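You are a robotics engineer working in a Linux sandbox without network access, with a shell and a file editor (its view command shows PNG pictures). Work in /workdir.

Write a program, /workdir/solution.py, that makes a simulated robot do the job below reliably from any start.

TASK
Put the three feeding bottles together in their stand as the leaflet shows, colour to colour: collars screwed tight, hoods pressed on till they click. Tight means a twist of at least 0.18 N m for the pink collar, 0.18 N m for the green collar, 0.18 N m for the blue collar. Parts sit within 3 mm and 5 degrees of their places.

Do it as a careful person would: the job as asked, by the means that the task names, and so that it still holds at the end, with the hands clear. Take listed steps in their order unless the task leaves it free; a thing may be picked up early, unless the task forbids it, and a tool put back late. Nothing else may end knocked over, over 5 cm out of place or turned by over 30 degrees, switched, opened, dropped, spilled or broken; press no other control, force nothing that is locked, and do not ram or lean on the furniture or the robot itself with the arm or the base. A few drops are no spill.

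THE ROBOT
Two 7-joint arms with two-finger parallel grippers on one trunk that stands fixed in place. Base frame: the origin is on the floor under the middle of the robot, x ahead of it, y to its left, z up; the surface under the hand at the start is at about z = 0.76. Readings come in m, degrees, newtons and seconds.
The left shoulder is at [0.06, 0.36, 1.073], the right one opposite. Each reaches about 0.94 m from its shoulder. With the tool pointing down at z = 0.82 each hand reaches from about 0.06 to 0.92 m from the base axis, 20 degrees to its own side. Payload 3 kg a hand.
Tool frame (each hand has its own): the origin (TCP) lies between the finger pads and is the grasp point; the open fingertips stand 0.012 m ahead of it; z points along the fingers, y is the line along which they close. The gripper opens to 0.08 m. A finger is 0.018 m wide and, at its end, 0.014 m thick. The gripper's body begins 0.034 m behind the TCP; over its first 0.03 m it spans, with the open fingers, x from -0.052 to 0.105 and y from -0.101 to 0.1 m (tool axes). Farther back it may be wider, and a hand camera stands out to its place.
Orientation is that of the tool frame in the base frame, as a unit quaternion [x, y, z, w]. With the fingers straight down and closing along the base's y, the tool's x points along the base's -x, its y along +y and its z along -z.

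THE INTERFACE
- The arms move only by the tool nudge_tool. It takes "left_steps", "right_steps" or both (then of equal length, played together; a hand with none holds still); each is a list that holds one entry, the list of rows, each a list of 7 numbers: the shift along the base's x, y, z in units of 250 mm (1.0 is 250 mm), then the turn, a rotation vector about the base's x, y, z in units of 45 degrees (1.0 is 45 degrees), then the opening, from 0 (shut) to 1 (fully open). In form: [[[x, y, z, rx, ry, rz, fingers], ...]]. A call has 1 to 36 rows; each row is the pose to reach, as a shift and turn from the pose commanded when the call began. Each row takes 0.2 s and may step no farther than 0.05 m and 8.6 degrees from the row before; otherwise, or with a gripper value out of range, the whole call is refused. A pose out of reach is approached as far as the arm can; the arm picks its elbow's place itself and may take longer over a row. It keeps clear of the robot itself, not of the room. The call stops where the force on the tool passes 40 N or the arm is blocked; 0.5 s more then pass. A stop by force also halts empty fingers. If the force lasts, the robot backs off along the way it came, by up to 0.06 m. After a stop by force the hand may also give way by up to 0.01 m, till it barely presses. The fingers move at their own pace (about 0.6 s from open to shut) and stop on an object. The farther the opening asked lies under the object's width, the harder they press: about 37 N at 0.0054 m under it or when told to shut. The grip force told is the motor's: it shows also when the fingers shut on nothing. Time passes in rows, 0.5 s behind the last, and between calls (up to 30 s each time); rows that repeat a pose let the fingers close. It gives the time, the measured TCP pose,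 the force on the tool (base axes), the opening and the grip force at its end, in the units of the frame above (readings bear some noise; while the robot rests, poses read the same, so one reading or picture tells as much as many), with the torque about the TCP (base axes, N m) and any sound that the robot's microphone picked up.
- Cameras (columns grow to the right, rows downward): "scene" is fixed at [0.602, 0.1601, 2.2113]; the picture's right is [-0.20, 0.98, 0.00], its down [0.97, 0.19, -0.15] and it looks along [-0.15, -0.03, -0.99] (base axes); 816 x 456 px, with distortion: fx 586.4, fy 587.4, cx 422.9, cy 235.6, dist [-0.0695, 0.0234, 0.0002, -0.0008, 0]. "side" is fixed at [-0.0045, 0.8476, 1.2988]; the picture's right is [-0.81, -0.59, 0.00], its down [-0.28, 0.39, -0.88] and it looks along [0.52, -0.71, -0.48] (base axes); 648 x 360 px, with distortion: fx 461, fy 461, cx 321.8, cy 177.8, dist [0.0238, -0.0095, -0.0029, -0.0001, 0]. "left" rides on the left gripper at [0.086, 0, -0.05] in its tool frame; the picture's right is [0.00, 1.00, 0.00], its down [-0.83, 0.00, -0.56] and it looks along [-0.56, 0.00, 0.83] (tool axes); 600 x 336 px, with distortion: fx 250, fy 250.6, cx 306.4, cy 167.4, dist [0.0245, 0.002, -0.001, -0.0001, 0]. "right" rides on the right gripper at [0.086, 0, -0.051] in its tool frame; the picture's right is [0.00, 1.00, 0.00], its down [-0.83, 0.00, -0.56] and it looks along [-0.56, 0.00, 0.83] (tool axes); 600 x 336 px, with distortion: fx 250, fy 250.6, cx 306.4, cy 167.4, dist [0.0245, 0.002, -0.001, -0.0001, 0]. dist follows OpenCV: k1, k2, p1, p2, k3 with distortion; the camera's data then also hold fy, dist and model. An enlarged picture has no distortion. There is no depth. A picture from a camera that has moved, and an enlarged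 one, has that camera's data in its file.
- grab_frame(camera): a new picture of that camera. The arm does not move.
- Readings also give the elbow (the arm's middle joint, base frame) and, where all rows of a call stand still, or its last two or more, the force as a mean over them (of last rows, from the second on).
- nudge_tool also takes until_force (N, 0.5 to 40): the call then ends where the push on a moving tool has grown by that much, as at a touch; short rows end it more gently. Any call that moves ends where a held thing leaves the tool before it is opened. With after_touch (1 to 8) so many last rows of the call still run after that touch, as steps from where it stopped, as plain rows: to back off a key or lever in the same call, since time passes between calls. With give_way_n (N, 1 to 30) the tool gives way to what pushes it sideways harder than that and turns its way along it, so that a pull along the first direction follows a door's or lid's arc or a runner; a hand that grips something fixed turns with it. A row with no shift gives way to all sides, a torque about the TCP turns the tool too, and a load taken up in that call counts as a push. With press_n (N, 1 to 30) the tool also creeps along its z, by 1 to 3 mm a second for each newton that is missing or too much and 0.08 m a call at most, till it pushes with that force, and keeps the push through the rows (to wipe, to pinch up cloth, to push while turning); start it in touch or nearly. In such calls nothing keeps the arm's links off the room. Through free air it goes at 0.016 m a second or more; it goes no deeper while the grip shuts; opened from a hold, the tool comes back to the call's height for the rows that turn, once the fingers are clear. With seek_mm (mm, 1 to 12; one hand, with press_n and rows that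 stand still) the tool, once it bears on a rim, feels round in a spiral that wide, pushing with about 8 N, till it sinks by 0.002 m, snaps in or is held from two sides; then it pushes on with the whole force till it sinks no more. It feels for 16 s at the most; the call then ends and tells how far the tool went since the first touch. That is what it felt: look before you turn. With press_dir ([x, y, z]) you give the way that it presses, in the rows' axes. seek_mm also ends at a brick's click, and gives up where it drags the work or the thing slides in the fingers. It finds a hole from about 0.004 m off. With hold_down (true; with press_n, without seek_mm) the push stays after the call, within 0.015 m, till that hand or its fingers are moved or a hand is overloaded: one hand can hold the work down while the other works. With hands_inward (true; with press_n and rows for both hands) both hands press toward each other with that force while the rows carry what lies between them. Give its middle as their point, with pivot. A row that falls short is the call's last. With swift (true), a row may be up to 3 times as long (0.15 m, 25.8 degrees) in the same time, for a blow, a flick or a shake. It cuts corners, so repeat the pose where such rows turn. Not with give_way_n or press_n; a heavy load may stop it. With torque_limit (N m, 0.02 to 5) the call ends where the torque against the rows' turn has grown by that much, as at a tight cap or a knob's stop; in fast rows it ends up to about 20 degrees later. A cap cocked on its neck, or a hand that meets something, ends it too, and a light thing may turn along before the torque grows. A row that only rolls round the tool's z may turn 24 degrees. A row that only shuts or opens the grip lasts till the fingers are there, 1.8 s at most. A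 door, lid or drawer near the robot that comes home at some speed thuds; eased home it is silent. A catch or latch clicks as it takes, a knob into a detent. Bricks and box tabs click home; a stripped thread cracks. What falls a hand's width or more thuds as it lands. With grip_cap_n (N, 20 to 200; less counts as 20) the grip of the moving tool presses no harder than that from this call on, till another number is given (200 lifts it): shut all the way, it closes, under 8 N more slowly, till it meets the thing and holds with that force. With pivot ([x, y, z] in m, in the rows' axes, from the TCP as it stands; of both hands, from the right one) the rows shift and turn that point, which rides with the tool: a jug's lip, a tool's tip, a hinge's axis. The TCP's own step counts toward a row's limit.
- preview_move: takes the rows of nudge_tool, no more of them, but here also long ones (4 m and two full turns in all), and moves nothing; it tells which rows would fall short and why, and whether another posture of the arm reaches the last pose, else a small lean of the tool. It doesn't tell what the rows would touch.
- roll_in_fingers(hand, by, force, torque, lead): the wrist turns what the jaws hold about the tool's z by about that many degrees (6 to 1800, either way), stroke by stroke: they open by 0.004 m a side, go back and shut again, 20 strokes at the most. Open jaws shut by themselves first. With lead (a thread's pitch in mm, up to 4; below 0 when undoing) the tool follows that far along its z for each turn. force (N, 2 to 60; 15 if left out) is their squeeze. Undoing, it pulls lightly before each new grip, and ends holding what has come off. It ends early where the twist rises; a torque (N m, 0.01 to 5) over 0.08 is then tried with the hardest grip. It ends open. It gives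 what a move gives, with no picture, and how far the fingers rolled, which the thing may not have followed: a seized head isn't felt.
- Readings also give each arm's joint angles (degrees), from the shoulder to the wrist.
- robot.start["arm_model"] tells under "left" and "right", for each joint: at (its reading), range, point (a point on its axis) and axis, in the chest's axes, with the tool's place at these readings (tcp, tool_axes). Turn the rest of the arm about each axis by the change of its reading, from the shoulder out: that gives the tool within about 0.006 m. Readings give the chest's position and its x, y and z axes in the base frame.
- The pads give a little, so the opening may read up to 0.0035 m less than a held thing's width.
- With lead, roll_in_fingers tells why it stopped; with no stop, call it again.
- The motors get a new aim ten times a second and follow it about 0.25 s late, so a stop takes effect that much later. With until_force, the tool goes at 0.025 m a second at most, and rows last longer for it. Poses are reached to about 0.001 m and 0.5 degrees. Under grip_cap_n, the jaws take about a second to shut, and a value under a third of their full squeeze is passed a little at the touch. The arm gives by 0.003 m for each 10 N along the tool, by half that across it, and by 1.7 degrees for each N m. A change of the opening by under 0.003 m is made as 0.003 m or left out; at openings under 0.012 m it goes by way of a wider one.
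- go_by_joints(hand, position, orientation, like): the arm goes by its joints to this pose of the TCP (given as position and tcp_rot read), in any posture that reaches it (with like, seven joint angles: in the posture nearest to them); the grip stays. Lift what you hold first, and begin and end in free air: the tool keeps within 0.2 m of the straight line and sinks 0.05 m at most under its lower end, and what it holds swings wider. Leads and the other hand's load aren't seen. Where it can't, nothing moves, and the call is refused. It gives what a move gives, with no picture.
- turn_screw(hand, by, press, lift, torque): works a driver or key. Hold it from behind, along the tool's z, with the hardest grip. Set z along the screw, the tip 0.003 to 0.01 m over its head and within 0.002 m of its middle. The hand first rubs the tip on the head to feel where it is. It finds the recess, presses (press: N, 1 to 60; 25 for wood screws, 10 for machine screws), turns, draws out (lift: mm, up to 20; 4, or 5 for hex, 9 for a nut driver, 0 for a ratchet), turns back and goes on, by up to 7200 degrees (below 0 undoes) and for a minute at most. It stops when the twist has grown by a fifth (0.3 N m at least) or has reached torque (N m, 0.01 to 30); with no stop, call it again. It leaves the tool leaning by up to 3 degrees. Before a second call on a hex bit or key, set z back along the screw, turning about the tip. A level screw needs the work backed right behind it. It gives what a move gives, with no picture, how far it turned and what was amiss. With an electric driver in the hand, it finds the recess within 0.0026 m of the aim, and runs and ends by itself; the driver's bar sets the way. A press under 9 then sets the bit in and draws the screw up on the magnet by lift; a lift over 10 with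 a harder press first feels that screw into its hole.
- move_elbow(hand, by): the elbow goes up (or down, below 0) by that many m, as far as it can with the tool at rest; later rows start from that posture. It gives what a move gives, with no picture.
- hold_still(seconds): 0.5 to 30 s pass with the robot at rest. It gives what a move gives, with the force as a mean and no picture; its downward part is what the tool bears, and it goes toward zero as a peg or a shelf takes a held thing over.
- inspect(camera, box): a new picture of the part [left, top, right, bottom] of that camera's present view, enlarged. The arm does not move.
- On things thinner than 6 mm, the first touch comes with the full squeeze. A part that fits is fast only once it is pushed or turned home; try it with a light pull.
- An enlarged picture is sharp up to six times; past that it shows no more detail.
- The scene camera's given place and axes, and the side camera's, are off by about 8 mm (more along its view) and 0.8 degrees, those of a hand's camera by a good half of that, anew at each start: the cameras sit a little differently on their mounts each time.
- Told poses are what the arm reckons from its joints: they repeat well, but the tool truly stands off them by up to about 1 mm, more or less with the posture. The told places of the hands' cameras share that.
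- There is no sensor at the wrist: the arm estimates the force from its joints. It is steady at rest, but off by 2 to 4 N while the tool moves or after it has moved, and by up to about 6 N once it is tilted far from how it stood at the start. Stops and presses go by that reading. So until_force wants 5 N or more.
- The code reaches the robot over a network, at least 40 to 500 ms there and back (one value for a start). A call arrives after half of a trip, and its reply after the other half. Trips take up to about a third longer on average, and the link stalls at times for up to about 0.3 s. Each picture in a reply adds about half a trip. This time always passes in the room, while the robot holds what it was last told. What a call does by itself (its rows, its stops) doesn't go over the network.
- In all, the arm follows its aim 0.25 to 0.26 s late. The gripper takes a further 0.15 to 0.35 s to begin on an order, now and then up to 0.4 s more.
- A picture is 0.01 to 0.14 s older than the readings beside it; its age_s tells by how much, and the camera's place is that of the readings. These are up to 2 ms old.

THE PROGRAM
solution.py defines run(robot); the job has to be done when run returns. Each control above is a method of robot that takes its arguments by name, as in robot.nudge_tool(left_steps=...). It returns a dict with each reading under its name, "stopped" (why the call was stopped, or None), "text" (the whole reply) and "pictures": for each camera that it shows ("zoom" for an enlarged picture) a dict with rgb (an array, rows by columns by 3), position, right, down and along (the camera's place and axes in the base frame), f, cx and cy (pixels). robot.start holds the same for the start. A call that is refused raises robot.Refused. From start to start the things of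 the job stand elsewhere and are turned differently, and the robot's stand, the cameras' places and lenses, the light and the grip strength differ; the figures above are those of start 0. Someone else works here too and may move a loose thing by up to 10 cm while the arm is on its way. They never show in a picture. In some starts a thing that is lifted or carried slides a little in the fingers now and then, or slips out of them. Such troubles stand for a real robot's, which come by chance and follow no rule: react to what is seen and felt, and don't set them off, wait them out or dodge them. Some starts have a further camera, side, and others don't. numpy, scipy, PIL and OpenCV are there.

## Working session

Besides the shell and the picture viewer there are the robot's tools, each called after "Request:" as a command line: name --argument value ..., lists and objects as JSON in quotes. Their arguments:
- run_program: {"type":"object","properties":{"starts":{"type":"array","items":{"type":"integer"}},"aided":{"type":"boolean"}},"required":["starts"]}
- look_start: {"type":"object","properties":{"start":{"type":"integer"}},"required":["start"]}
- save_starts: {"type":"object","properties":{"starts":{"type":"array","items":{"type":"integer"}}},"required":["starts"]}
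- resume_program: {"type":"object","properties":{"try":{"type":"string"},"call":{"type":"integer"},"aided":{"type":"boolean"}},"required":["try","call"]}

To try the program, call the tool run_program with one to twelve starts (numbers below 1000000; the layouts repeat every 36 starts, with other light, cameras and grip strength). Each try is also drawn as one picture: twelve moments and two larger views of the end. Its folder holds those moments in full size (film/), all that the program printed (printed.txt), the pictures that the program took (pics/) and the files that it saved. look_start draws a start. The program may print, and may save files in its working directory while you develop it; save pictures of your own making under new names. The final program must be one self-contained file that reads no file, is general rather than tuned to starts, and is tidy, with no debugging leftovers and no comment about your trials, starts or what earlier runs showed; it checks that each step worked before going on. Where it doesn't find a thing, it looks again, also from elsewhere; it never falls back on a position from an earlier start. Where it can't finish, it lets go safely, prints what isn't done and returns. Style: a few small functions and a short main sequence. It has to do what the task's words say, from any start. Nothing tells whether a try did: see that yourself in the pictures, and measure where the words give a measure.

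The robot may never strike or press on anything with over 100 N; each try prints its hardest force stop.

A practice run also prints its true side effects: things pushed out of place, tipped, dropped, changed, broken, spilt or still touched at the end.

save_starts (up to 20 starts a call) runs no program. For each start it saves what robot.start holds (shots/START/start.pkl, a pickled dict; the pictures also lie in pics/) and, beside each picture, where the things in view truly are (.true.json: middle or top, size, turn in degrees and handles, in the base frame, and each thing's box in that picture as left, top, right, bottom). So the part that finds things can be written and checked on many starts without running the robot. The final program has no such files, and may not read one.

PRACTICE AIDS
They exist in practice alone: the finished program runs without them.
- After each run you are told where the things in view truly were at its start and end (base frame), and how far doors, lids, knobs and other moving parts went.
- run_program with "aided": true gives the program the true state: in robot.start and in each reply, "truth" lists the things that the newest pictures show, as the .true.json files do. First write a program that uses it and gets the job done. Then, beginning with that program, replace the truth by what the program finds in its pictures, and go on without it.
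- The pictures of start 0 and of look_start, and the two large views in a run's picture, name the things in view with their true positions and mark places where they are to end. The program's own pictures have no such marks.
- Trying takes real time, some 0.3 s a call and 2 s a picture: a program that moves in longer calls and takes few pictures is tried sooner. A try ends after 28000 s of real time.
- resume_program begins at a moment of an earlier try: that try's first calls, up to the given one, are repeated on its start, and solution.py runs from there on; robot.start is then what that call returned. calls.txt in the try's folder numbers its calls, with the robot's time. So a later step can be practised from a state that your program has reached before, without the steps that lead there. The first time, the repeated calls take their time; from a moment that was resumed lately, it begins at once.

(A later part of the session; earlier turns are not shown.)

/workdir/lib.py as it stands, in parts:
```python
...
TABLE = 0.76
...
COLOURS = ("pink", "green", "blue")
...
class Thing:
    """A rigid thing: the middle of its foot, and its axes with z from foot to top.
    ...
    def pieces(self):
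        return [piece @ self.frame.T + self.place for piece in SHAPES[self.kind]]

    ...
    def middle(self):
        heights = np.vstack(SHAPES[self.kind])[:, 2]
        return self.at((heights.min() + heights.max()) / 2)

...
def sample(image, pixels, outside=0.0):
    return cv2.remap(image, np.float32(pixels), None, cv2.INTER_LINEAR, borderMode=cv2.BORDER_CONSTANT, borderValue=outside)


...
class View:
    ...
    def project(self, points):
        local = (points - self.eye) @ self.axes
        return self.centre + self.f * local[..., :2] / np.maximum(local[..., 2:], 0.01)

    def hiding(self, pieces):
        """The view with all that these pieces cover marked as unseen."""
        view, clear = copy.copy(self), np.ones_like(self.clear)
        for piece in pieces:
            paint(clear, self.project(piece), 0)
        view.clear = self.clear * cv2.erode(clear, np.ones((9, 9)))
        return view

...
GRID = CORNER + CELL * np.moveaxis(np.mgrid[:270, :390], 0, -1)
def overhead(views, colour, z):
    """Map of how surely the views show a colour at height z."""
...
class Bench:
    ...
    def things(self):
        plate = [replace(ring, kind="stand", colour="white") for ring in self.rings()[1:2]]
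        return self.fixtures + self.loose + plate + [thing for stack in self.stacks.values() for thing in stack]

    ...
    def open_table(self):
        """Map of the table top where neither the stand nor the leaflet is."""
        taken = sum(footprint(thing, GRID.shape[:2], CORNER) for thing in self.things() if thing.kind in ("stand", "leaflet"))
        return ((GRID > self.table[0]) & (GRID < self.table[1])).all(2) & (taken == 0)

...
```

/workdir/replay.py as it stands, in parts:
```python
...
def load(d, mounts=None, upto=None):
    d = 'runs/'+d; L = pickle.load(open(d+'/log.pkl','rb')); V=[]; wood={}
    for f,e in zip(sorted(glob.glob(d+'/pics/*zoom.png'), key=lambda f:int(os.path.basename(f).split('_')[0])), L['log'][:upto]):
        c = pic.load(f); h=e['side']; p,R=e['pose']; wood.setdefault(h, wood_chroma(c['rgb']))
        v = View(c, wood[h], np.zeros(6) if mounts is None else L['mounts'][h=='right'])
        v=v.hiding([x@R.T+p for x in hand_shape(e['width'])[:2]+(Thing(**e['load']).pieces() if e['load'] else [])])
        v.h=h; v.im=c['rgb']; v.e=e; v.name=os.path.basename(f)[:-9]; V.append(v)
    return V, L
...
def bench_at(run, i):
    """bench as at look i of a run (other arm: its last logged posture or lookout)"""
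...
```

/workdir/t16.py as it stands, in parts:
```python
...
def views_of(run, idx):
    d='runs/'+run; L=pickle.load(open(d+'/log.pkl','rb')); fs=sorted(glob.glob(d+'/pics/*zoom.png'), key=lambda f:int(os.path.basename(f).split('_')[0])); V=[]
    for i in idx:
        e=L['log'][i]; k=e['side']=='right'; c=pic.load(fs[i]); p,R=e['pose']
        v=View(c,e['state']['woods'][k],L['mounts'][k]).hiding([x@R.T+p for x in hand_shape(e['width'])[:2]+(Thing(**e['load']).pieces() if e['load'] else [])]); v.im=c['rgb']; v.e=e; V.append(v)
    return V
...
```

```bash
cd /workdir && cp -r src src_bak_1730 && cat > t23.py <<'E'
# confirm statistics: false alarms and detections (a known part left out of the model)
from t16 import *
from scipy.ndimage import median_filter
def strange(b,v,p,skip=None):
    rest=v.hiding([piece for thing in b.things() if thing is not skip for piece in thing.pieces()])
    near=cv2.erode(np.uint8(b.open_table()),np.ones((11,11)))*(np.linalg.norm(GRID-p[:2],axis=2)<.22); out={}
    for c in (*COLOURS,'purple','amber'):
        m=np.float32(overhead([rest],c,TABLE))
        if c=='amber':
            seen=np.float32(sample(rest.clear,rest.project(np.dstack([GRID,np.full(GRID.shape[:2],TABLE)]))))
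            m=m-cv2.morphologyEx(np.float32(m+(seen<.9)),cv2.MORPH_OPEN,np.ones((21,21)))*0-cv2.blur(m,(25,25))/(cv2.blur(seen,(25,25))+.05)*1.3
        out[c]=(cv2.blur(np.float32(near*m),(5,5))).max()
    return out
for s in sys.argv[1:]:
    run='029_start'+s; L=pickle.load(open(f'runs/{run}/log.pkl','rb'))['log']; idx=[i for i,e in enumerate(L) if e['who']=='confirm']; FA=[];TP={}
    for i,v in zip(idx,views_of(run,idx)):
        b=bench_at(run,i) if i==idx[0] else b
        st=L[i]['state']; T=lambda d:Thing(**d); b.table=st['table']; b.fixtures=[T(d) for d in st['fixtures']]; b.loose=[T(d) for d in st['loose']]; b.stacks={c:[T(d) for d in x] for c,x in st['stacks'].items()}
        p=v.e['pose'][0]; o=strange(b,v,p); FA+=[f'{i}{c[:2]}{x:.2f}' for c,x in o.items() if x>.22]
        for t in b.loose:
            u=v.project(t.middle())
            if t.kind in('teat','tube') and np.linalg.norm((t.middle()-p)[:2])<.18 and sample(v.clear,u[None,None])[0,0]>.9 and 20<u[1]<300 and 20<u[0]<580 and len(TP.get(t.kind,[]))<9: TP.setdefault(t.kind,[]).append(round(float(strange(b,v,p,t)[t.colour]),1))
    print(s,len(idx),' '.join(FA),TP)
E
export OMP_NUM_THREADS=1; (python3 t23.py 36 37 38 39 40 > a1.txt &  python3 t23.py 42 43 44 45 46 47 > a2.txt; wait); cat a1.txt a2.txt
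```

```text
36 45 51pu0.24 {'tube': [0.6, 0.8, 0.8, 0.8, 0.8, 0.8, 0.8, 0.6, 0.8], 'teat': [0.5, 0.6, 0.6, 0.6]}
37 37  {'tube': [0.8, 0.8, 0.8, 0.7, 0.4, 0.8, 0.8], 'teat': [0.6, 0.7, 0.6, 0.7, 0.6, 0.6, 0.5]}
38 65 127pu0.53 254am0.24 260am0.23 {'tube': [0.8, 0.8, 0.8, 0.7, 0.7, 0.3, 0.7, 0.8, 0.8], 'teat': [0.5, 0.1, 0.5, 0.1, 0.6, 0.4, 0.6, 0.3, 0.3]}
39 33  {'tube': [0.3, 0.7, 0.3, 0.1, 0.3, 0.0, 0.3, 0.0, 0.3], 'teat': [0.6, 0.6, 0.5, 0.5]}
40 29 141pu0.30 148pu0.34 155pu0.53 162pu0.71 {'tube': [0.8, 0.8, 0.4, 0.8, 0.8, 0.8, 0.7, 0.8, 0.3], 'teat': [0.6, 0.6, 0.6]}
42 51  {'tube': [0.8, 0.3, 0.7, 0.3, 0.8, 0.8, 0.8], 'teat': [0.6, 0.7, 0.6, 0.6, 0.6, 0.6, 0.6, 0.6, 0.6]}
43 47 144pi0.77 156pi0.77 168pi0.77 180pi0.77 192pi0.77 204pi0.77 216pi0.77 228pi0.77 240pi0.77 252pi0.77 264pi0.77 276pi0.77 287pi0.77 287bl0.71 287am0.63 297pi0.77 297bl0.71 297am0.63 {'tube': [0.8, 0.8, 0.8, 0.6, 0.8, 0.8, 0.8], 'teat': [0.6, 0.6, 0.7, 0.7, 0.7]}
44 48  {'tube': [0.8, 0.8, 0.8, 0.8, 0.8, 0.8, 0.8], 'teat': [0.6, 0.6, 0.6, 0.6, 0.6, 0.6, 0.5, 0.6, 0.6]}
45 16 82pi0.47 90pi0.50 98pi0.49 {'tube': [0.8, 0.8, 0.8, 0.8, 0.8, 0.6, 0.8], 'teat': [0.6, 0.7, 0.7, 0.6, 0.7, 0.7, 0.6, 0.7, 0.6]}
46 36 104bl0.22 {'teat': [0.6, 0.5, 0.6, 0.5, 0.6, 0.7, 0.6], 'tube': [0.8, 0.8, 0.8]}
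47 22  {'teat': [0.6, 0.6, 0.5, 0.7, 0.7, 0.6, 0.6, 0.6, 0.6], 'tube': [0.8, 0.8, 0.8, 0.8, 0.8, 0.8, 0.8, 0.8, 0.8]}
```

```bash
cd /workdir && wc -l src/* && cat src/a_head.py src/b_shapes.py src/c_view.py
```

```text
   41 src/a_head.py
   73 src/b_shapes.py
  144 src/c_view.py
   76 src/d_find.py
   57 src/e_chain.py
  124 src/f_arm.py
  143 src/g_room.py
  168 src/h_bench.py
  182 src/i_plan.py
  187 src/j_skills.py
  109 src/k_screw.py
   39 src/m_main.py
 1343 total
"""Assemble three feeding bottles in their stand: bottles, vent tubes, teats, collars, hoods."""
import copy
import itertools
from collections import Counter
from dataclasses import dataclass, replace
from functools import partial

import cv2
import numpy as np
from scipy.spatial import ConvexHull
from scipy.spatial.transform import Rotation

TABLE = 0.76
UP = np.array([0.0, 0.0, 1.0])
COLOURS = ("pink", "green", "blue")


def unit(v):
    return v / np.linalg.norm(v, axis=-1, keepdims=True)


def turn(vector):
    """Rotation matrix of a rotation vector in radians."""
    return Rotation.from_rotvec(vector).as_matrix()


def aligning(a, b):
    """The least rotation that takes the direction a to b."""
    axis = np.cross(a, b)
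    return turn(axis * np.arctan2(np.linalg.norm(axis), a @ b) / (np.linalg.norm(axis) + 1e-12))


def heading(degrees):
    return np.array([np.cos(np.radians(degrees)), np.sin(np.radians(degrees)), 0.0])


def pointing(yaw, tilt=0.0):
    """Tool axes with the fingers down, leant forward by tilt and then turned by yaw (degrees)."""
    return Rotation.from_euler("ZY", [yaw, -tilt], degrees=True).as_matrix() @ np.diag([-1.0, 1.0, -1.0])


def turned(*profiles):
    """Convex pieces of a solid of revolution, each given by (height, radius) pairs in mm."""
    angles = np.linspace(0, 2 * np.pi, 48, endpoint=False)
    return [np.array([[r * np.cos(a), r * np.sin(a), h] for h, r in profile for a in angles]) / 1000 for profile in profiles]


def box(xs, ys, zs):
    """Corners of a box, given by its spans in mm."""
    return np.array(list(itertools.product(xs, ys, zs))) / 1000


SHAPES = {
    "ring": turned([(10, 34.5), (32, 34.5)]),
    "bottle": turned([(0, 27.3), (85, 27.8), (98, 20.7)], [(98, 20.7), (114, 20.7)]),
    "tube": turned([(0, 4), (74, 4)], [(74, 4), (88, 16), (99, 16)], [(99, 20), (102, 20)]),
    "flange": turned([(99, 20), (102, 20)]),
    "teat": turned([(0, 11.5), (4.7, 11.5)], [(4.7, 20), (7.9, 20)], [(7.9, 14.4), (15.7, 14.4), (22, 13), (25.7, 10.8), (30.7, 5.7)],
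                   [(30.7, 5.2), (37.7, 5.8), (44.2, 2.6)]),
    "nipple": turned([(11, 14.4), (15.7, 14.4), (22, 13), (25.7, 10.8), (30.7, 5.7)], [(30.7, 5.2), (37.7, 5.8), (44.2, 2.6)]),
    "collar": turned([(0, 27), (11.3, 27)], [(11.3, 24), (19.3, 24)]),
    "hood": turned([(0, 27), (4, 27), (20, 26.2), (32, 25), (42, 21), (48, 16.5), (49.5, 12)]),
    "stand": [box((-130, 130), (-44, 44), (0, 10))],
    "rack": [box((-110, 110), (-35, 35), (0, 10))] + [turned([(10, 11), (42, 11)])[0] + [x, 0, 0] for x in (-0.075, 0, 0.075)],
    "leaflet": [np.array([[x, y, z] for y in (-0.215, 0.215) for x, z in ((-0.09, 0), (0.064, 0.266), (0.09, 0))])],
}
SHAPES["squeezed teat"] = [piece * [1, 0.73, 1] for piece in SHAPES["teat"]]


def hand_shape(opening):
    """Convex pieces of the gripper in its tool frame; the two fingers come first."""
    gap = 500 * opening
    finger = np.vstack([box((-9, 9), (gap, gap + 14), (-8, 12)), box((-11, 11), (gap + 6, gap + 26), (-34,))])
    return [finger, finger * [1, -1, 1], np.vstack([box((-19, 19), (-101, 101), (-34,)), box((-31, 31), (-103, 103), (-70, -100))]),
            box((-52, -28), (-25, 25), (-45, -85)), box((68, 105), (-16, 16), (-34, -70)), box((28, 80), (-12, 12), (-55, -100)),
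            turned([(-100, 46), (-150, 46)])[0]]


@dataclass(eq=False)
class Thing:
    """A rigid thing: the middle of its foot, and its axes with z from foot to top.

    match is the share of its outline that was seen; worked counts the steps done on it since it was put in place.
    """
    kind: str
    colour: str
    place: np.ndarray
    frame: np.ndarray
    match: float = 0.0
    worked: int = 0

    def __str__(self):
        return f"{self.colour} {self.kind}" if self.colour in COLOURS else self.kind

    def pieces(self):
        return [piece @ self.frame.T + self.place for piece in SHAPES[self.kind]]

    def at(self, height):
        return self.place + height * self.frame[:, 2]

    def middle(self):
        heights = np.vstack(SHAPES[self.kind])[:, 2]
        return self.at((heights.min() + heights.max()) / 2)

    def lean(self):
        """Degrees between its axis and the vertical."""
        return np.degrees(np.arccos(np.clip(self.frame[2, 2], -1, 1)))

    def placed(self, place, frame):
        """The thing, known in a frame at this pose, in the outer frame."""
        return self.moved(place, frame, np.zeros(3))

    def moved(self, shift, spin, pivot):
        return replace(self, place=spin @ (self.place - pivot) + pivot + shift, frame=spin @ self.frame)
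TABLE_MIDDLE = np.dstack([*np.mgrid[0.36:0.6:0.004, -0.35:0.6:0.004], np.full((60, 238), TABLE)])


def chroma(rgb):
    logs = np.log(cv2.GaussianBlur(rgb.astype(np.float32), (0, 0), 0.9) + 6)
    return logs[..., [0, 2]] - logs[..., 1:2]


def wood_chroma(rgb, pixels):
    """Colour of the table top, which most of the pixels show; all other colours are judged against it."""
    values = sample(chroma(rgb), pixels, (np.nan, np.nan)).reshape(-1, 2)
    wood = np.nanmedian(values, 0)
    for spread in (0.1, 0.06, 0.04, 0.04):
        wood = values[np.linalg.norm(values - wood, axis=1) < spread].mean(0)
    return wood


def tints(rgb, wood):
    """For each colour a picture that is about 1 or more where it shows and 0 elsewhere."""
    red, blue = np.moveaxis(chroma(rgb) - wood, -1, 0)
    warm, pale = 0.86 * red + 0.5 * blue, 0.86 * blue - 0.5 * red
    wedges = {"pink": (warm - 0.04, 1.5 * (0.48 - pale), 3 * pale + 0.1),
              "green": (-warm - 0.05, 1.5 * (0.5 - pale), 3 * pale + 0.15),
              "blue": (pale - 0.29, 2.5 * (0.17 - warm), 2 * warm + 1.1),
              "purple": (warm - 0.08, 1.5 * (pale - 0.33)),
              "amber": (-1.4 * pale - 0.04, warm + 0.45),
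              "white": (1.1 * pale - 0.04, 2 * (0.5 - pale), 0.4 - 2 * np.abs(warm)),
              "wood": (0.4 - 2.5 * np.hypot(warm, pale),)}
    return {name: np.maximum(0, np.minimum.reduce(wedge)) / np.float32(0.2) for name, wedge in wedges.items()}


def sample(image, pixels, outside=0.0):
    return cv2.remap(image, np.float32(pixels), None, cv2.INTER_LINEAR, borderMode=cv2.BORDER_CONSTANT, borderValue=outside)


def paint(image, corners, value):
    cv2.fillConvexPoly(image, cv2.convexHull(np.int32(np.clip(corners, -8000, 8000) * 8)), value, shift=3)


class View:
    """A picture of a hand's camera; mount is that camera's error (shift and turn along its own axes)."""

    def __init__(self, picture, wood, mount):
        self.told = np.array(picture["position"]), np.array([picture[k] for k in ("right", "down", "along")]).T
        self.f, self.centre = picture["f"], np.array([picture["cx"], picture["cy"]])
        self.remount(mount)
        self.wood = wood_chroma(picture["rgb"], self.project(TABLE_MIDDLE)) if wood is None else wood
        self.hues = np.float32(picture["rgb"] - 0.75 * picture["rgb"].mean(2, keepdims=True))
        self.tints = tints(picture["rgb"], self.wood)
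        self.clear = np.ones(picture["rgb"].shape[:2], np.float32)

    def remount(self, mount):
        eye, axes = self.told
        self.eye, self.axes = eye + axes @ mount[:3], axes @ turn(mount[3:])

    def project(self, points):
        local = (points - self.eye) @ self.axes
        return self.centre + self.f * local[..., :2] / np.maximum(local[..., 2:], 0.01)

    def hiding(self, pieces):
        """The view with all that these pieces cover marked as unseen."""
        view, clear = copy.copy(self), np.ones_like(self.clear)
        for piece in pieces:
            paint(clear, self.project(piece), 0)
        view.clear = self.clear * cv2.erode(clear, np.ones((9, 9)))
        return view

    def within(self, place, frame):
        """The whole view, in a frame at this pose."""
        view = copy.copy(self)
        view.eye, view.axes, view.clear = (self.eye - place) @ frame, frame.T @ self.axes, np.ones_like(self.clear)
        return view

    def outline(self, thing):
        """Points on the thing's outline (base frame) and the outward normals there (in the picture)."""
        points, normals, hulls = [], [], []
        for piece in thing.pieces():
            hull = cv2.convexHull(np.float32(self.project(piece)), returnPoints=False).ravel()
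            corners = piece[np.append(hull, hull[0])]
            sides = np.diff(self.project(corners), axis=0)
            lengths = np.linalg.norm(sides, axis=1) + 1e-9
            outward = sides[:, ::-1] * [1, -1] / lengths[:, None]
            stops = np.arange(0, lengths.sum(), max(2.0, lengths.sum() / 150))
            side, part = np.divmod(np.interp(stops, np.append(0, lengths.cumsum()), np.arange(len(corners))) * 0.999999, 1)
            side = side.astype(int)
            points.append(corners[side] + part[:, None] * (corners[side + 1] - corners[side]))
            normals.append(outward[side])
            hulls.append((outward, (outward * self.project(corners[1:])).sum(1)))
        points, normals = np.vstack(points), np.vstack(normals)
        beside = self.project(points) + 0.2 * normals
        free = np.all([(beside @ outward.T > bounds).any(1) for outward, bounds in hulls], 0)
        return points[free], normals[free]

    def edges(self, thing, reach):
        """For the outline's points in view: the pixels to the edge that shows (nan if none), and how a shift changes that."""
        points, normals = self.outline(thing)
        pixels, normals = self.project(points)[:, None], normals[:, None]
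        steps = np.arange(-reach - 3, reach + 2.1, 0.5)[:, None]
        tint = sample(self.tints[thing.colour], pixels + steps * normals, np.nan)
        drop = np.nan_to_num(tint[:, :-6] - tint[:, 6:])
        best = np.nan_to_num(np.minimum(drop, 1.5) - tint[:, 6:] - 0.4 * (steps[3:-3, 0] / reach) ** 2, nan=-9).argmax(1)
        across = steps[3 + best, None] + np.arange(-2.5, 4.1, 0.5)[:, None]
        colours = sample(self.hues, pixels + across * normals)
        colours = colours - colours[:, -2:].mean(1, keepdims=True)
        inner = colours[:, :2].mean(1, keepdims=True)
        cover = np.clip((colours * inner).sum(2) / ((inner ** 2).sum(2) + 1), 0, 1)
        gaps = np.where(drop[np.arange(len(best)), best] > 0.25, across[:, 0, 0] - 0.25 + 0.5 * cover.sum(1), np.nan)
        local = (points - self.eye) @ self.axes
        pulls = np.c_[normals[:, 0], -(normals[:, 0] * local[:, :2]).sum(1) / local[:, 2]] * self.f / local[:, 2:] @ self.axes.T
        seen = sample(self.clear, pixels + [[-3], [3]] * normals).min(1) > 0.99
        return points[seen], gaps[seen], pulls[seen]


SLIDES = (0.01, 0.01, 0, 0, 0, 0.1)
FLOATS = (0.01, 0.01, 0.005, 0.1, 0.1, 0.1)
SLIPS = (0.005, 0.001, 0.005, 0, 0.1, 0)
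SINKS = (0, 0.001, 0.005, 0, 0, 0)
MOUNT = (0.004, 0.004, 0.008, 0.008, 0.008, 0.008)


def fit(things, views, freedom=SLIDES, reach=0.008, mount=None):
    """Moves things as one body till their outlines lie on the edges seen; given a camera's mount, refines that as well."""
    spread = np.append(freedom, np.zeros(6) if mount is None else MOUNT)
    for span in np.geomspace(reach, 0.0015, 5):
        pivot, rows, misses, scales = things[0].middle(), [], [], []
        for view, thing in itertools.product(views, things):
            detail = view.f / np.linalg.norm(thing.middle() - view.eye)
            points, gaps, pulls = view.edges(thing, max(2, round(span * detail)))
            rows.append(np.c_[pulls, np.cross(points - pivot, pulls), -pulls @ view.axes, -np.cross(points - view.eye, pulls) @ view.axes])
            misses.append(gaps)
            scales.append(np.full(len(gaps), max(0.7, span * detail / 4)))
        rows, misses, scales = np.vstack(rows) * spread, np.nan_to_num(np.concatenate(misses), nan=1e3), np.concatenate(scales)
        step, known = np.zeros(12), np.append(np.zeros(6), np.zeros(6) if mount is None else mount / MOUNT)
        for width in (8, 6, 4, 3, 3):
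            weights = np.maximum(0, 1 - ((misses - rows @ step) / (width * scales)) ** 2) ** 2 / (3 * scales) ** 2
            step = np.linalg.solve(rows.T * weights @ rows + np.eye(12), rows.T @ (weights * misses) - known)
        left, step = misses - rows @ step, step * spread
        things = [thing.moved(step[:3], turn(step[3:6]), pivot) for thing in things]
        if mount is not None:
            mount += step[6:]
            for view in views:
                view.remount(mount)
    match = (np.abs(left) < 2 * scales).sum() / max(len(left), 30)
    return [replace(thing, match=match) for thing in things]
```

```bash
cd /workdir && cat src/d_find.py src/e_chain.py
```

```text
CELL = 0.004
CORNER = np.array([0.05, -0.7])
GRID = CORNER + CELL * np.moveaxis(np.mgrid[:270, :390], 0, -1)


def overhead(views, colour, z):
    """Map of how surely the views show a colour at height z."""
    total, count = 0, 0.3
    for view in views:
        pixels = view.project(np.dstack([GRID, np.full(GRID.shape[:2], z)]))
        total = total + sample(np.minimum(view.tints[colour], 1) * view.clear, pixels)
        count = count + sample(view.clear, pixels)
    return total / count


def footprint(thing, shape, corner):
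    mask = np.zeros(shape, np.float32)
    for piece in thing.pieces():
        paint(mask, (piece[:, 1::-1] - corner[::-1]) / CELL, 1)
    return mask


def likeness(seen, thing):
    """Map of how well the thing's footprint, shifted there from the origin, fits a colour map."""
    half = int(np.abs(np.vstack(thing.pieces())[:, :2]).max() / CELL) + 6
    inside = footprint(thing, (2 * half + 1,) * 2, np.full(2, -half * CELL))
    around = cv2.dilate(inside, np.ones((9, 9))) - cv2.dilate(inside, np.ones((3, 3)))
    return cv2.filter2D(seen, -1, inside / inside.sum() - 0.6 * around / around.sum(), borderType=cv2.BORDER_CONSTANT)


def find_stand(views):
    """The three rings, in a row on their white plate."""
    maps = {colour: likeness(overhead(views, colour, TABLE + 0.025), Thing("ring", colour, np.zeros(3), np.eye(3))) for colour in COLOURS}
    white, guesses = overhead(views, "white", TABLE + 0.01), []
    for yaw in range(0, 180, 4):
        frame, offsets = turn(np.radians(yaw) * UP), np.outer((-1, 0, 1), 0.086 * heading(yaw))
        plate = likeness(white, Thing("stand", "white", np.zeros(3), frame))
        for order in itertools.permutations(COLOURS):
            score = plate + 2 * np.minimum.reduce([np.roll(maps[c], -np.int32(np.round(o[:2] / CELL)), (0, 1)) for c, o in zip(order, offsets)])
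            middle = np.append(GRID.reshape(-1, 2)[score.argmax()], TABLE)
            guesses.append((score.max(), [Thing("ring", c, middle + o, frame) for c, o in zip(order, offsets)]))
    guesses.sort(key=lambda guess: -guess[0])
    found = []
    while guesses and len(found) < 3:
        found.append(fit(guesses[0][1], views, reach=0.015))
        guesses = [guess for guess in guesses if np.linalg.norm(guess[1][1].place - guesses[0][1][1].place) > 0.03]
    return max(found, key=lambda rings: rings[0].match)


def find_table(views):
    """Lowest and highest corner of the table top, which stands in a corner of the room."""
    wood = overhead(views, "wood", TABLE) > 0.4
    back = np.flatnonzero(wood.sum(1) * CELL > 0.25).max()
    right = np.flatnonzero(wood[back - 80:back].mean(0) > 0.4).min()
    x, y = GRID[back, right]
    return np.array([x - 0.55, y]), np.array([x, y + 1.1])


def resting(kind, colour, leans, yaws):
    """The thing with its middle over the origin and lying on the table, in each of these attitudes (degrees)."""
    things = [Thing(kind, colour, np.zeros(3), Rotation.from_euler("ZY", angles, degrees=True).as_matrix())
              for angles in itertools.product(yaws, leans)]
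    return [replace(t, place=np.append(-t.middle()[:2], TABLE - np.vstack(t.pieces())[:, 2].min())) for t in things]


def find(views, attitudes, allowed, freedom=SLIDES, tries=6, height=None):
    """Fits of a thing at the likeliest allowed places, the best first."""
    seen = overhead(views, attitudes[0].colour, height or attitudes[0].middle()[2])
    scores = np.array([likeness(seen, attitude) for attitude in attitudes])
    peaks, found = scores.max(0) * allowed, []
    while peaks.max() > 0.12 and len(found) < tries:
        row, column = np.unravel_index(peaks.argmax(), peaks.shape)
        attitude = attitudes[scores[:, row, column].argmax()]
        found += fit([replace(attitude, place=attitude.place + np.append(GRID[row, column], 0))], views, freedom, 0.014)
        cv2.circle(peaks, (int(column), int(row)), 8, 0, -1)
    return sorted(found, key=lambda thing: -thing.match)
class Chain:
    """Kinematics of one arm, for many postures at once (joint angles in radians)."""

    def __init__(self, model, chest):
        self.at, (self.low, self.high) = np.radians(model["at"]), np.radians(model["range"]).T
        self.points, self.axes = np.array(model["point"]) + chest, unit(np.array(model["axis"]))
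        self.tcp, self.tool = np.array(model["tcp"]) + chest, np.array(model["tool_axes"]).T
        self.cross = [np.cross(np.eye(3), axis) for axis in self.axes]

    def forward(self, q):
        """Points and axes of the joints, and place and axes of the tool."""
        R, t = np.tile(np.eye(3), (len(q), 1, 1)), np.zeros((len(q), 3))
        points, axes = [], []
        for angle, point, axis, K in zip((q - self.at).T[:, :, None, None], self.points, self.axes, self.cross):
            points.append(R @ point + t)
            axes.append(R @ axis)
            R = R @ (np.eye(3) + np.sin(angle) * K + (1 - np.cos(angle)) * (K @ K))
            t = points[-1] - R @ point
        return np.stack(points, 1), np.stack(axes, 1), R @ self.tcp + t, R @ self.tool

    def refine(self, q, places, frames, steps=30):
        """Postures near q, with the elbow swung about as far aside, that reach the poses; and which of them do reach."""
        low, high, swivel = self.low + 0.12, self.high - 0.12, q[:, 2]
        low[3] = 0.68
        for step in range(steps + 1):
            points, axes, tcp, R = self.forward(q)
            spin = Rotation.from_matrix(frames @ R.transpose(0, 2, 1)).as_rotvec()
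            miss = np.concatenate([places - tcp, 0.3 * spin], 1)
            if step == steps:
                return q, np.linalg.norm(miss, axis=1) < 0.001
            J = np.concatenate([np.cross(axes, tcp[:, None] - points), 0.3 * axes], 2)
            stiff = np.full(q.shape, 0.004 if step < steps - 8 else 0.0002) + 5.0 * ((q <= low) | (q >= high)) * (step % 3 > 0)
            pull = np.zeros(q.shape)
            if step < steps - 8:
                stiff[:, 2] += 0.02
                pull[:, 2] = 0.02 * (swivel - q[:, 2])
            change = np.linalg.solve(J @ J.transpose(0, 2, 1) + stiff[:, :, None] * np.eye(7),
                                     J @ miss[:, :, None] + pull[:, :, None])[:, :, 0]
            q = np.clip(q + change / np.maximum(1, np.abs(change).max(1, keepdims=True) / 0.5), low, high)

    def strain(self, q):
        """How awkward postures are: elbow swung aside, wrist twisted, joints near their ends."""
        near_end = np.maximum(0, 0.45 - np.minimum(q - self.low, self.high - q))
        return q[..., 2] ** 2 + 0.1 * q[..., 4] ** 2 + 12 * (near_end ** 2).sum(-1) + 0.3 * np.maximum(0, 1.1 - q[..., 3])

    def inverse(self, places, frames, swivel=0.0):
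        """The easiest posture for each pose with the elbow about so far aside, and its strain (infinite if out of reach)."""
        middle = (self.low[6] + self.high[6]) / 2
        seeds = np.array([[0, 0.2 + 0.8 * abs(swivel), swivel, 1.9, twist, 1.0, middle + roll] for twist in (-1.2, 1.2) for roll in (-1.9, 0, 1.9)])
        reach = places - 0.2 * frames[:, :, 2] - self.points[0]
        q = np.tile(seeds, (len(places), 1, 1))
        q[:, :, 0] = (self.axes[0, 2] * np.arctan2(reach[:, 1], reach[:, 0]))[:, None] - swivel
        q, reached = self.refine(q.reshape(-1, 7), places.repeat(len(seeds), 0), frames.repeat(len(seeds), 0))
        strain = np.where(reached, self.strain(q), np.inf).reshape(len(places), -1)
        return q.reshape(len(places), -1, 7)[np.arange(len(places)), strain.argmin(1)], strain.min(1)
```

```bash
cd /workdir && cat src/f_arm.py src/g_room.py
```

```text
class Trouble(Exception):
    """A step did not go as it should."""


class Arm:
    """One arm with its gripper and camera.

    load is the part that it holds and sight where that seems to be, both in the tool frame;
    home is the pose in which it waits, and keep_off the space that the other arm fills in its own;
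    strain is how far the tool has been pushed off its commanded place;
    whim is how much chance may sway the choice of its poses, so that a step that keeps failing is tried in other ways.
    """

    def __init__(self, robot, side, readings):
        self.robot, self.side, self.readings = robot, side, readings
        self.chain = Chain(robot.start["arm_model"][side], np.array(robot.start["chest position"]))
        self.inward = 1 if side == "right" else -1
        self.opening, self.mount, self.strain = 0.08, np.zeros(6), np.zeros(3)
        self.load = self.sight = self.wood = self.home = self.keep_off = None
        self.whim, self.clicked = 0.0, False
        self.lens = View(robot.start["pictures"][side], np.zeros(2), self.mount).within(*self.pose())

    def read(self, name):
        return np.array(self.readings[f"{self.side}_{name}"], float)

    def pose(self):
        return self.read("position"), Rotation.from_quat(self.read("tcp_rot")).as_matrix()

    def width(self):
        return float(self.read("gripper_width"))

    def posture(self):
        return np.radians(self.read("joint angles"))

    def held(self):
        """The load in the base frame."""
        return self.load.placed(*self.pose())

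    def hold(self, part):
        """Takes note of a part as the load, which the jaws have centred between them, and of how it looks there."""
        place, frame = self.pose()
        load, flat = part.moved(-place, frame.T, place), np.array([1, 0, 1])
        along, axis = -load.place @ load.frame[:, 2], unit(load.frame[:, 2] * flat)
        axes = np.array([np.cross([0, 1, 0], axis), [0, 1, 0], axis]).T
        self.load = self.sight = replace(load, place=load.at(along) * flat - along * axis, frame=axes)
        slip = self.slip(self.look(self.held()))
        self.sight = slip.placed(self.sight.place, self.sight.frame)

    def slip(self, view):
        """How the load seems to have moved, in its own frame, since its sight was noted."""
        soft, sight = self.load.kind == "teat", self.sight.placed(*self.pose())
        model = Thing("squeezed teat" if soft else self.load.kind, self.load.colour, np.zeros(3), np.eye(3))
        return fit([model], [view.within(sight.place, sight.frame)], SINKS if soft else SLIPS, 0.012)[0]

    def check_load(self, view):
        """Tells whether the load is seen in the fingers, and takes note if it has slid there."""
        slip = self.slip(view)
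        slip = replace(slip, kind=self.load.kind, place=slip.place * [1, 0, 1])
        if slip.match > 0.35 and (np.linalg.norm(slip.place) > 0.0015 or slip.lean() > 3):
            self.load, self.sight = (slip.placed(thing.place, thing.frame) for thing in (self.load, self.sight))
        return slip.match > 0.35

    def order(self, control, **arguments):
        try:
            reply = getattr(self.robot, control)(**arguments)
        except self.robot.Refused as refusal:
            raise Trouble(refusal) from refusal
        self.readings.update(reply)
        self.strain, self.clicked = np.zeros(3), bool(self.load) and (self.clicked or "heard: snap" in reply["text"])
        if "left the tool" in (reply["stopped"] or "") or self.load and self.width() < 0.004:
            lost, self.load = self.load, None
            raise Trouble(f"the {lost or 'part'} slipped out of the fingers")
        if reply["stopped"] and not {"until_force", "torque_limit", "seek_mm"} & set(arguments):
            raise Trouble(reply["stopped"])
        return reply

    def nudge(self, shift=(0, 0, 0), spin=(0, 0, 0), rows=1, **options):
        """Shifts (m) and turns (degrees) the tool in even rows, and lets it come to rest."""
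        whole, ease = np.append(np.divide(shift, 0.25), np.divide(spin, 45)), np.append(self.strain / 0.25, np.zeros(3))
        steps = [[*(ease + whole * min(1, k / rows)).tolist(), self.opening / 0.08] for k in range(1, rows + 2)]
        return self.order("nudge_tool", **{f"{self.side}_steps": [steps]}, **options)

    def glide(self, place, frame=None, pace=0.03, **options):
        """Goes straight to a pose; pace is the length of a row."""
        now, axes = self.pose()
        spin = Rotation.from_matrix((axes if frame is None else frame) @ axes.T).as_rotvec(degrees=True)
        rows = max(np.linalg.norm(place - now) / pace, np.linalg.norm(spin) / 7, 1)
        return self.nudge(place - now, spin, min(35, int(np.ceil(rows))), **options)

    def touch(self, place):
        """Goes gently toward a place; tells whether something was met on the way."""
        return bool(self.glide(place, pace=0.005, until_force=7)["stopped"])

    def press(self, force, turn_by=0, rows=6, **options):
        """Pushes straight down with a force, turning about the vertical meanwhile; the next other move takes the push off."""
        self.strain = np.zeros(3)
        reply = self.nudge(spin=turn_by * UP, rows=rows, press_n=force, press_dir=[0, 0, -1], **options)
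        if not reply["stopped"]:
            self.strain = 0.00055 * max(0, self.read("contact_force")[2]) * UP
        return reply

    def jaws(self, opening, **options):
        if self.strain.any():
            self.nudge()
        self.opening, before = float(np.clip(opening, 0, 0.08)), self.pose()[0]
        self.nudge(**options)
        if np.linalg.norm(self.pose()[0] - before) > 0.002 and opening == 0:
            self.strain = self.pose()[0] - before

    def swing(self, place, frame, posture):
        self.order("go_by_joints", hand=self.side, position=place.tolist(), orientation=Rotation.from_matrix(frame).as_quat().tolist(),
                   like=np.degrees(posture).tolist())

    def look(self, *things):
        """A picture from the hand's camera, enlarged on the given things."""
        place, frame = self.pose()
        low, high = np.zeros(2), np.array(self.lens.clear.shape[::-1])
        if things:
            pixels = self.lens.project((np.vstack([p for thing in things for p in thing.pieces()]) - place) @ frame)
            low, high = np.clip(pixels.min(0) - 24, 0, high - 48), np.clip(pixels.max(0) + 24, 48, high)
        picture = self.robot.inspect(camera=self.side, box=np.int32([*low, *high]).tolist())["pictures"]["zoom"]
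        view, own = View(picture, self.wood, self.mount), hand_shape(self.width())[:2] + (self.load.pieces() if self.load else [])
        self.wood = view.wood
        return view.hiding([piece @ frame.T + place for piece in own])
BALL = 0.06


def skin(pieces):
    """Points about 7 mm apart on the surfaces of convex pieces."""
    points = []
    for piece in pieces:
        count = int(np.ptp(piece, axis=0).max() / 0.006) + 2
        mix = np.array([(i, j, count - i - j) for i in range(count + 1) for j in range(count + 1 - i)]) / count
        points.append((mix @ piece[ConvexHull(piece).simplices]).reshape(-1, 3))
    points = np.vstack(points)
    return np.vstack([points[np.unique(np.round(points / 0.007) @ [1, 1e3, 1e6], return_index=True)[1]], *pieces[:2]])


def balls(arm, postures):
    """Middles of the balls that fill the arm: six from elbow to wrist, two behind the gripper and three in it."""
    joints, axes, places, frames = arm.chain.forward(postures)
    elbow, wrist, across = joints[:, 3], joints[:, 5], 0.065 * arm.inward * axes[:, 5]
    links = [elbow + 0.07 * axes[:, 3], elbow - 0.07 * axes[:, 3], (elbow + wrist) / 2, (elbow + 2 * wrist) / 3 + across, wrist + across, wrist]
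    hand = [(0, 0, -0.25), (0, 0, -0.19), (0.04, 0, -0.05), (0, 0.05, -0.05), (0, -0.05, -0.05)]
    return np.stack(links + [places + frames @ point for point in hand], 1)


def apart(some, others):
    """The least gap between two arms' balls, for each posture of the first."""
    return np.linalg.norm(some[:, :, None] - others, axis=3).min((1, 2)) - 2 * BALL


class Room:
    """How much free space there is round the things and the walls; all that lies under a thing counts as filled."""

    def __init__(self, things, table):
        tops = np.zeros(GRID.shape[:2])
        for piece in (piece for thing in things for piece in thing.pieces()):
            mask = np.zeros(tops.shape, np.uint8)
            paint(mask, (piece[:, 1::-1] - CORNER[::-1]) / CELL, 1)
            roofs = ConvexHull(piece).equations
            roofs = roofs[roofs[:, 2] > 0.2]
            heights = (-(GRID[mask > 0] @ roofs[:, :2].T + roofs[:, 3]) / roofs[:, 2]).min(1)
            tops[mask > 0] = np.maximum(tops[mask > 0], heights)
        if table:
            tops[(GRID[..., 0] > table[1][0]) | (GRID[..., 1] < table[0][1] - 0.145)] = 3
        self.free = np.array([cv2.distanceTransform(np.uint8(tops < TABLE + CELL * (layer + 0.5)), cv2.DIST_L2, 5) for layer in range(75)]) * CELL

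    def gap(self, points, limit):
        """Distance from the points to the nearest obstacle, as far as limit."""
        cells = np.int32(np.round((points - np.append(CORNER, TABLE)) / CELL))
        rows, columns = np.moveaxis(np.clip(cells[..., :2], 0, np.array(GRID.shape[:2]) - 1), -1, 0)
        gaps = np.minimum(limit, 3 * (points[..., 2] - TABLE - 0.002))
        for down in range(int(limit / CELL)):
            layers = np.clip(cells[..., 2] - down, 0, len(self.free) - 1)
            gaps = np.minimum(gaps, np.hypot(self.free[layers, rows, columns], down * CELL))
        return gaps

    def link_gap(self, arm, postures):
        return self.gap(balls(arm, postures)[:, :8], 0.1).min(1) - BALL

    def margin(self, arm, postures, opening, load=None):
        """For each posture the least gap that the hand, its load and the links leave."""
        places, frames = arm.chain.forward(postures)[2:]
        hand = skin(hand_shape(opening) + (load.pieces() if load else []))
        return np.minimum(self.gap(hand @ frames.transpose(0, 2, 1) + places[:, None], 0.04).min(1), self.link_gap(arm, postures))


@dataclass
class Pose:
    """A pose of the tool with the posture that reaches it and what it costs in awkwardness and lack of room."""
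    place: np.ndarray
    frame: np.ndarray
    posture: np.ndarray
    opening: float = 0.08
    cost: float = 0.0
    number: int = 0


def ranked(arm, room, places, frames, opening, costs=0.0, rise=0.0, swivel=0.0):
    """Those of the poses that the arm reaches, and can rise from, without touching anything; the best first."""
    def arm_gap(postures):
        return 0.55 * np.minimum(room.link_gap(arm, postures), apart(balls(arm, postures), arm.keep_off))

    places, frames = np.array(places), np.array(frames)
    postures, strains = arm.chain.inverse(places, frames, swivel)
    usable = np.flatnonzero(strains < np.inf)
    if not len(usable):
        return []
    raised, reached = arm.chain.refine(postures[usable], places[usable] + rise * UP, frames[usable])
    margins = np.zeros(len(places))
    margins[usable] = reached * np.minimum.reduce([room.margin(arm, postures[usable], opening), arm_gap(postures[usable]), arm_gap(raised)])
    across = np.maximum(0, arm.inward * (places[:, 1] - 0.14) - 0.14)
    costs = costs + strains + 5 * np.maximum(0, 1 - margins / 0.022) ** 3 + 20 * across + 0.02 * np.abs(postures - arm.posture()).sum(1)
    costs += arm.whim * np.random.random(len(costs))
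    return [Pose(places[k], frames[k], postures[k], opening, costs[k], k) for k in np.argsort(costs) if margins[k] > 0.003]


def shifted(arm, pose, shift):
    """The pose shifted as far along as the arm reaches without coming near the other one."""
    places = pose.place + np.linspace(shift, np.zeros(3), 12)
    postures, reached = arm.chain.refine(np.tile(pose.posture, (12, 1)), places, np.tile(pose.frame, (12, 1, 1)))
    reached &= apart(balls(arm, postures), arm.keep_off) > 0.01
    return replace(pose, place=places[reached.argmax()], posture=postures[reached.argmax()]) if reached.any() else pose


def drawn_back(arm, pose):
    """The pose from which a hand comes to a grip on a stack, and to which it withdraws."""
    return shifted(arm, pose, 0.1 * UP - 0.03 * pose.frame[:, 2])


def rise(arm, by):
    """Lifts the tool straight up, as far as the arm reaches."""
    arm.glide(shifted(arm, Pose(*arm.pose(), arm.posture()), by * UP).place)


def detours(arm, start, goal):
    """Lists of poses that lead from a start to a goal: straight, over the top or round the arm's own side."""
    yield [goal]
    halfway = (start.posture + goal.posture) / 2
    poses = start, Pose(*(value[0] for value in arm.chain.forward(halfway[None])[2:]), halfway), goal
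    for aside, height in ((0, 1.2), (0.15, 1.0), (0.15, 1.2)):
        first, between, last = (shifted(arm, pose, [min(0, 0.48 - pose.place[0]), -arm.inward * aside, max(0, height - pose.place[2])])
                                for pose in poses)
        yield from ([between, goal], [first, goal], [last, goal], [first, last, goal])


def route(arm, room, others, start, goal):
    """The poses by which an arm best gets to a goal past the things and the other arm's balls, and by how much they lack room."""
    ways = []
    for way in detours(arm, start, goal):
        path = np.vstack([np.linspace(a.posture, b.posture, 24) for a, b in zip([start, *way], way)])
        gaps = np.minimum(room.margin(arm, path, arm.width(), arm.load), apart(balls(arm, path), others))
        wanted = np.minimum(0.025, np.minimum(gaps[0] + 0.004 * np.arange(len(gaps)), gaps[-1] + 0.004 * np.arange(len(gaps))[::-1]))
        ways.append(((wanted - gaps).max() + 0.002 * len(way), way, min(0, gaps[0], gaps[-1]) - gaps.min()))
        if ways[-1][0] < 0.007:
            break
    return min(ways, key=lambda option: option[0])[1:]


def travel(arm, other, room, goal):
    """Goes to a pose in free air."""
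    way, lack = route(arm, room, balls(other, other.posture()[None]), Pose(*arm.pose(), arm.posture()), goal)
    if lack > 0.004:
        raise Trouble("there is no free way for the arm")
    for pose in way:
        arm.swing(pose.place, pose.frame, pose.posture)
```

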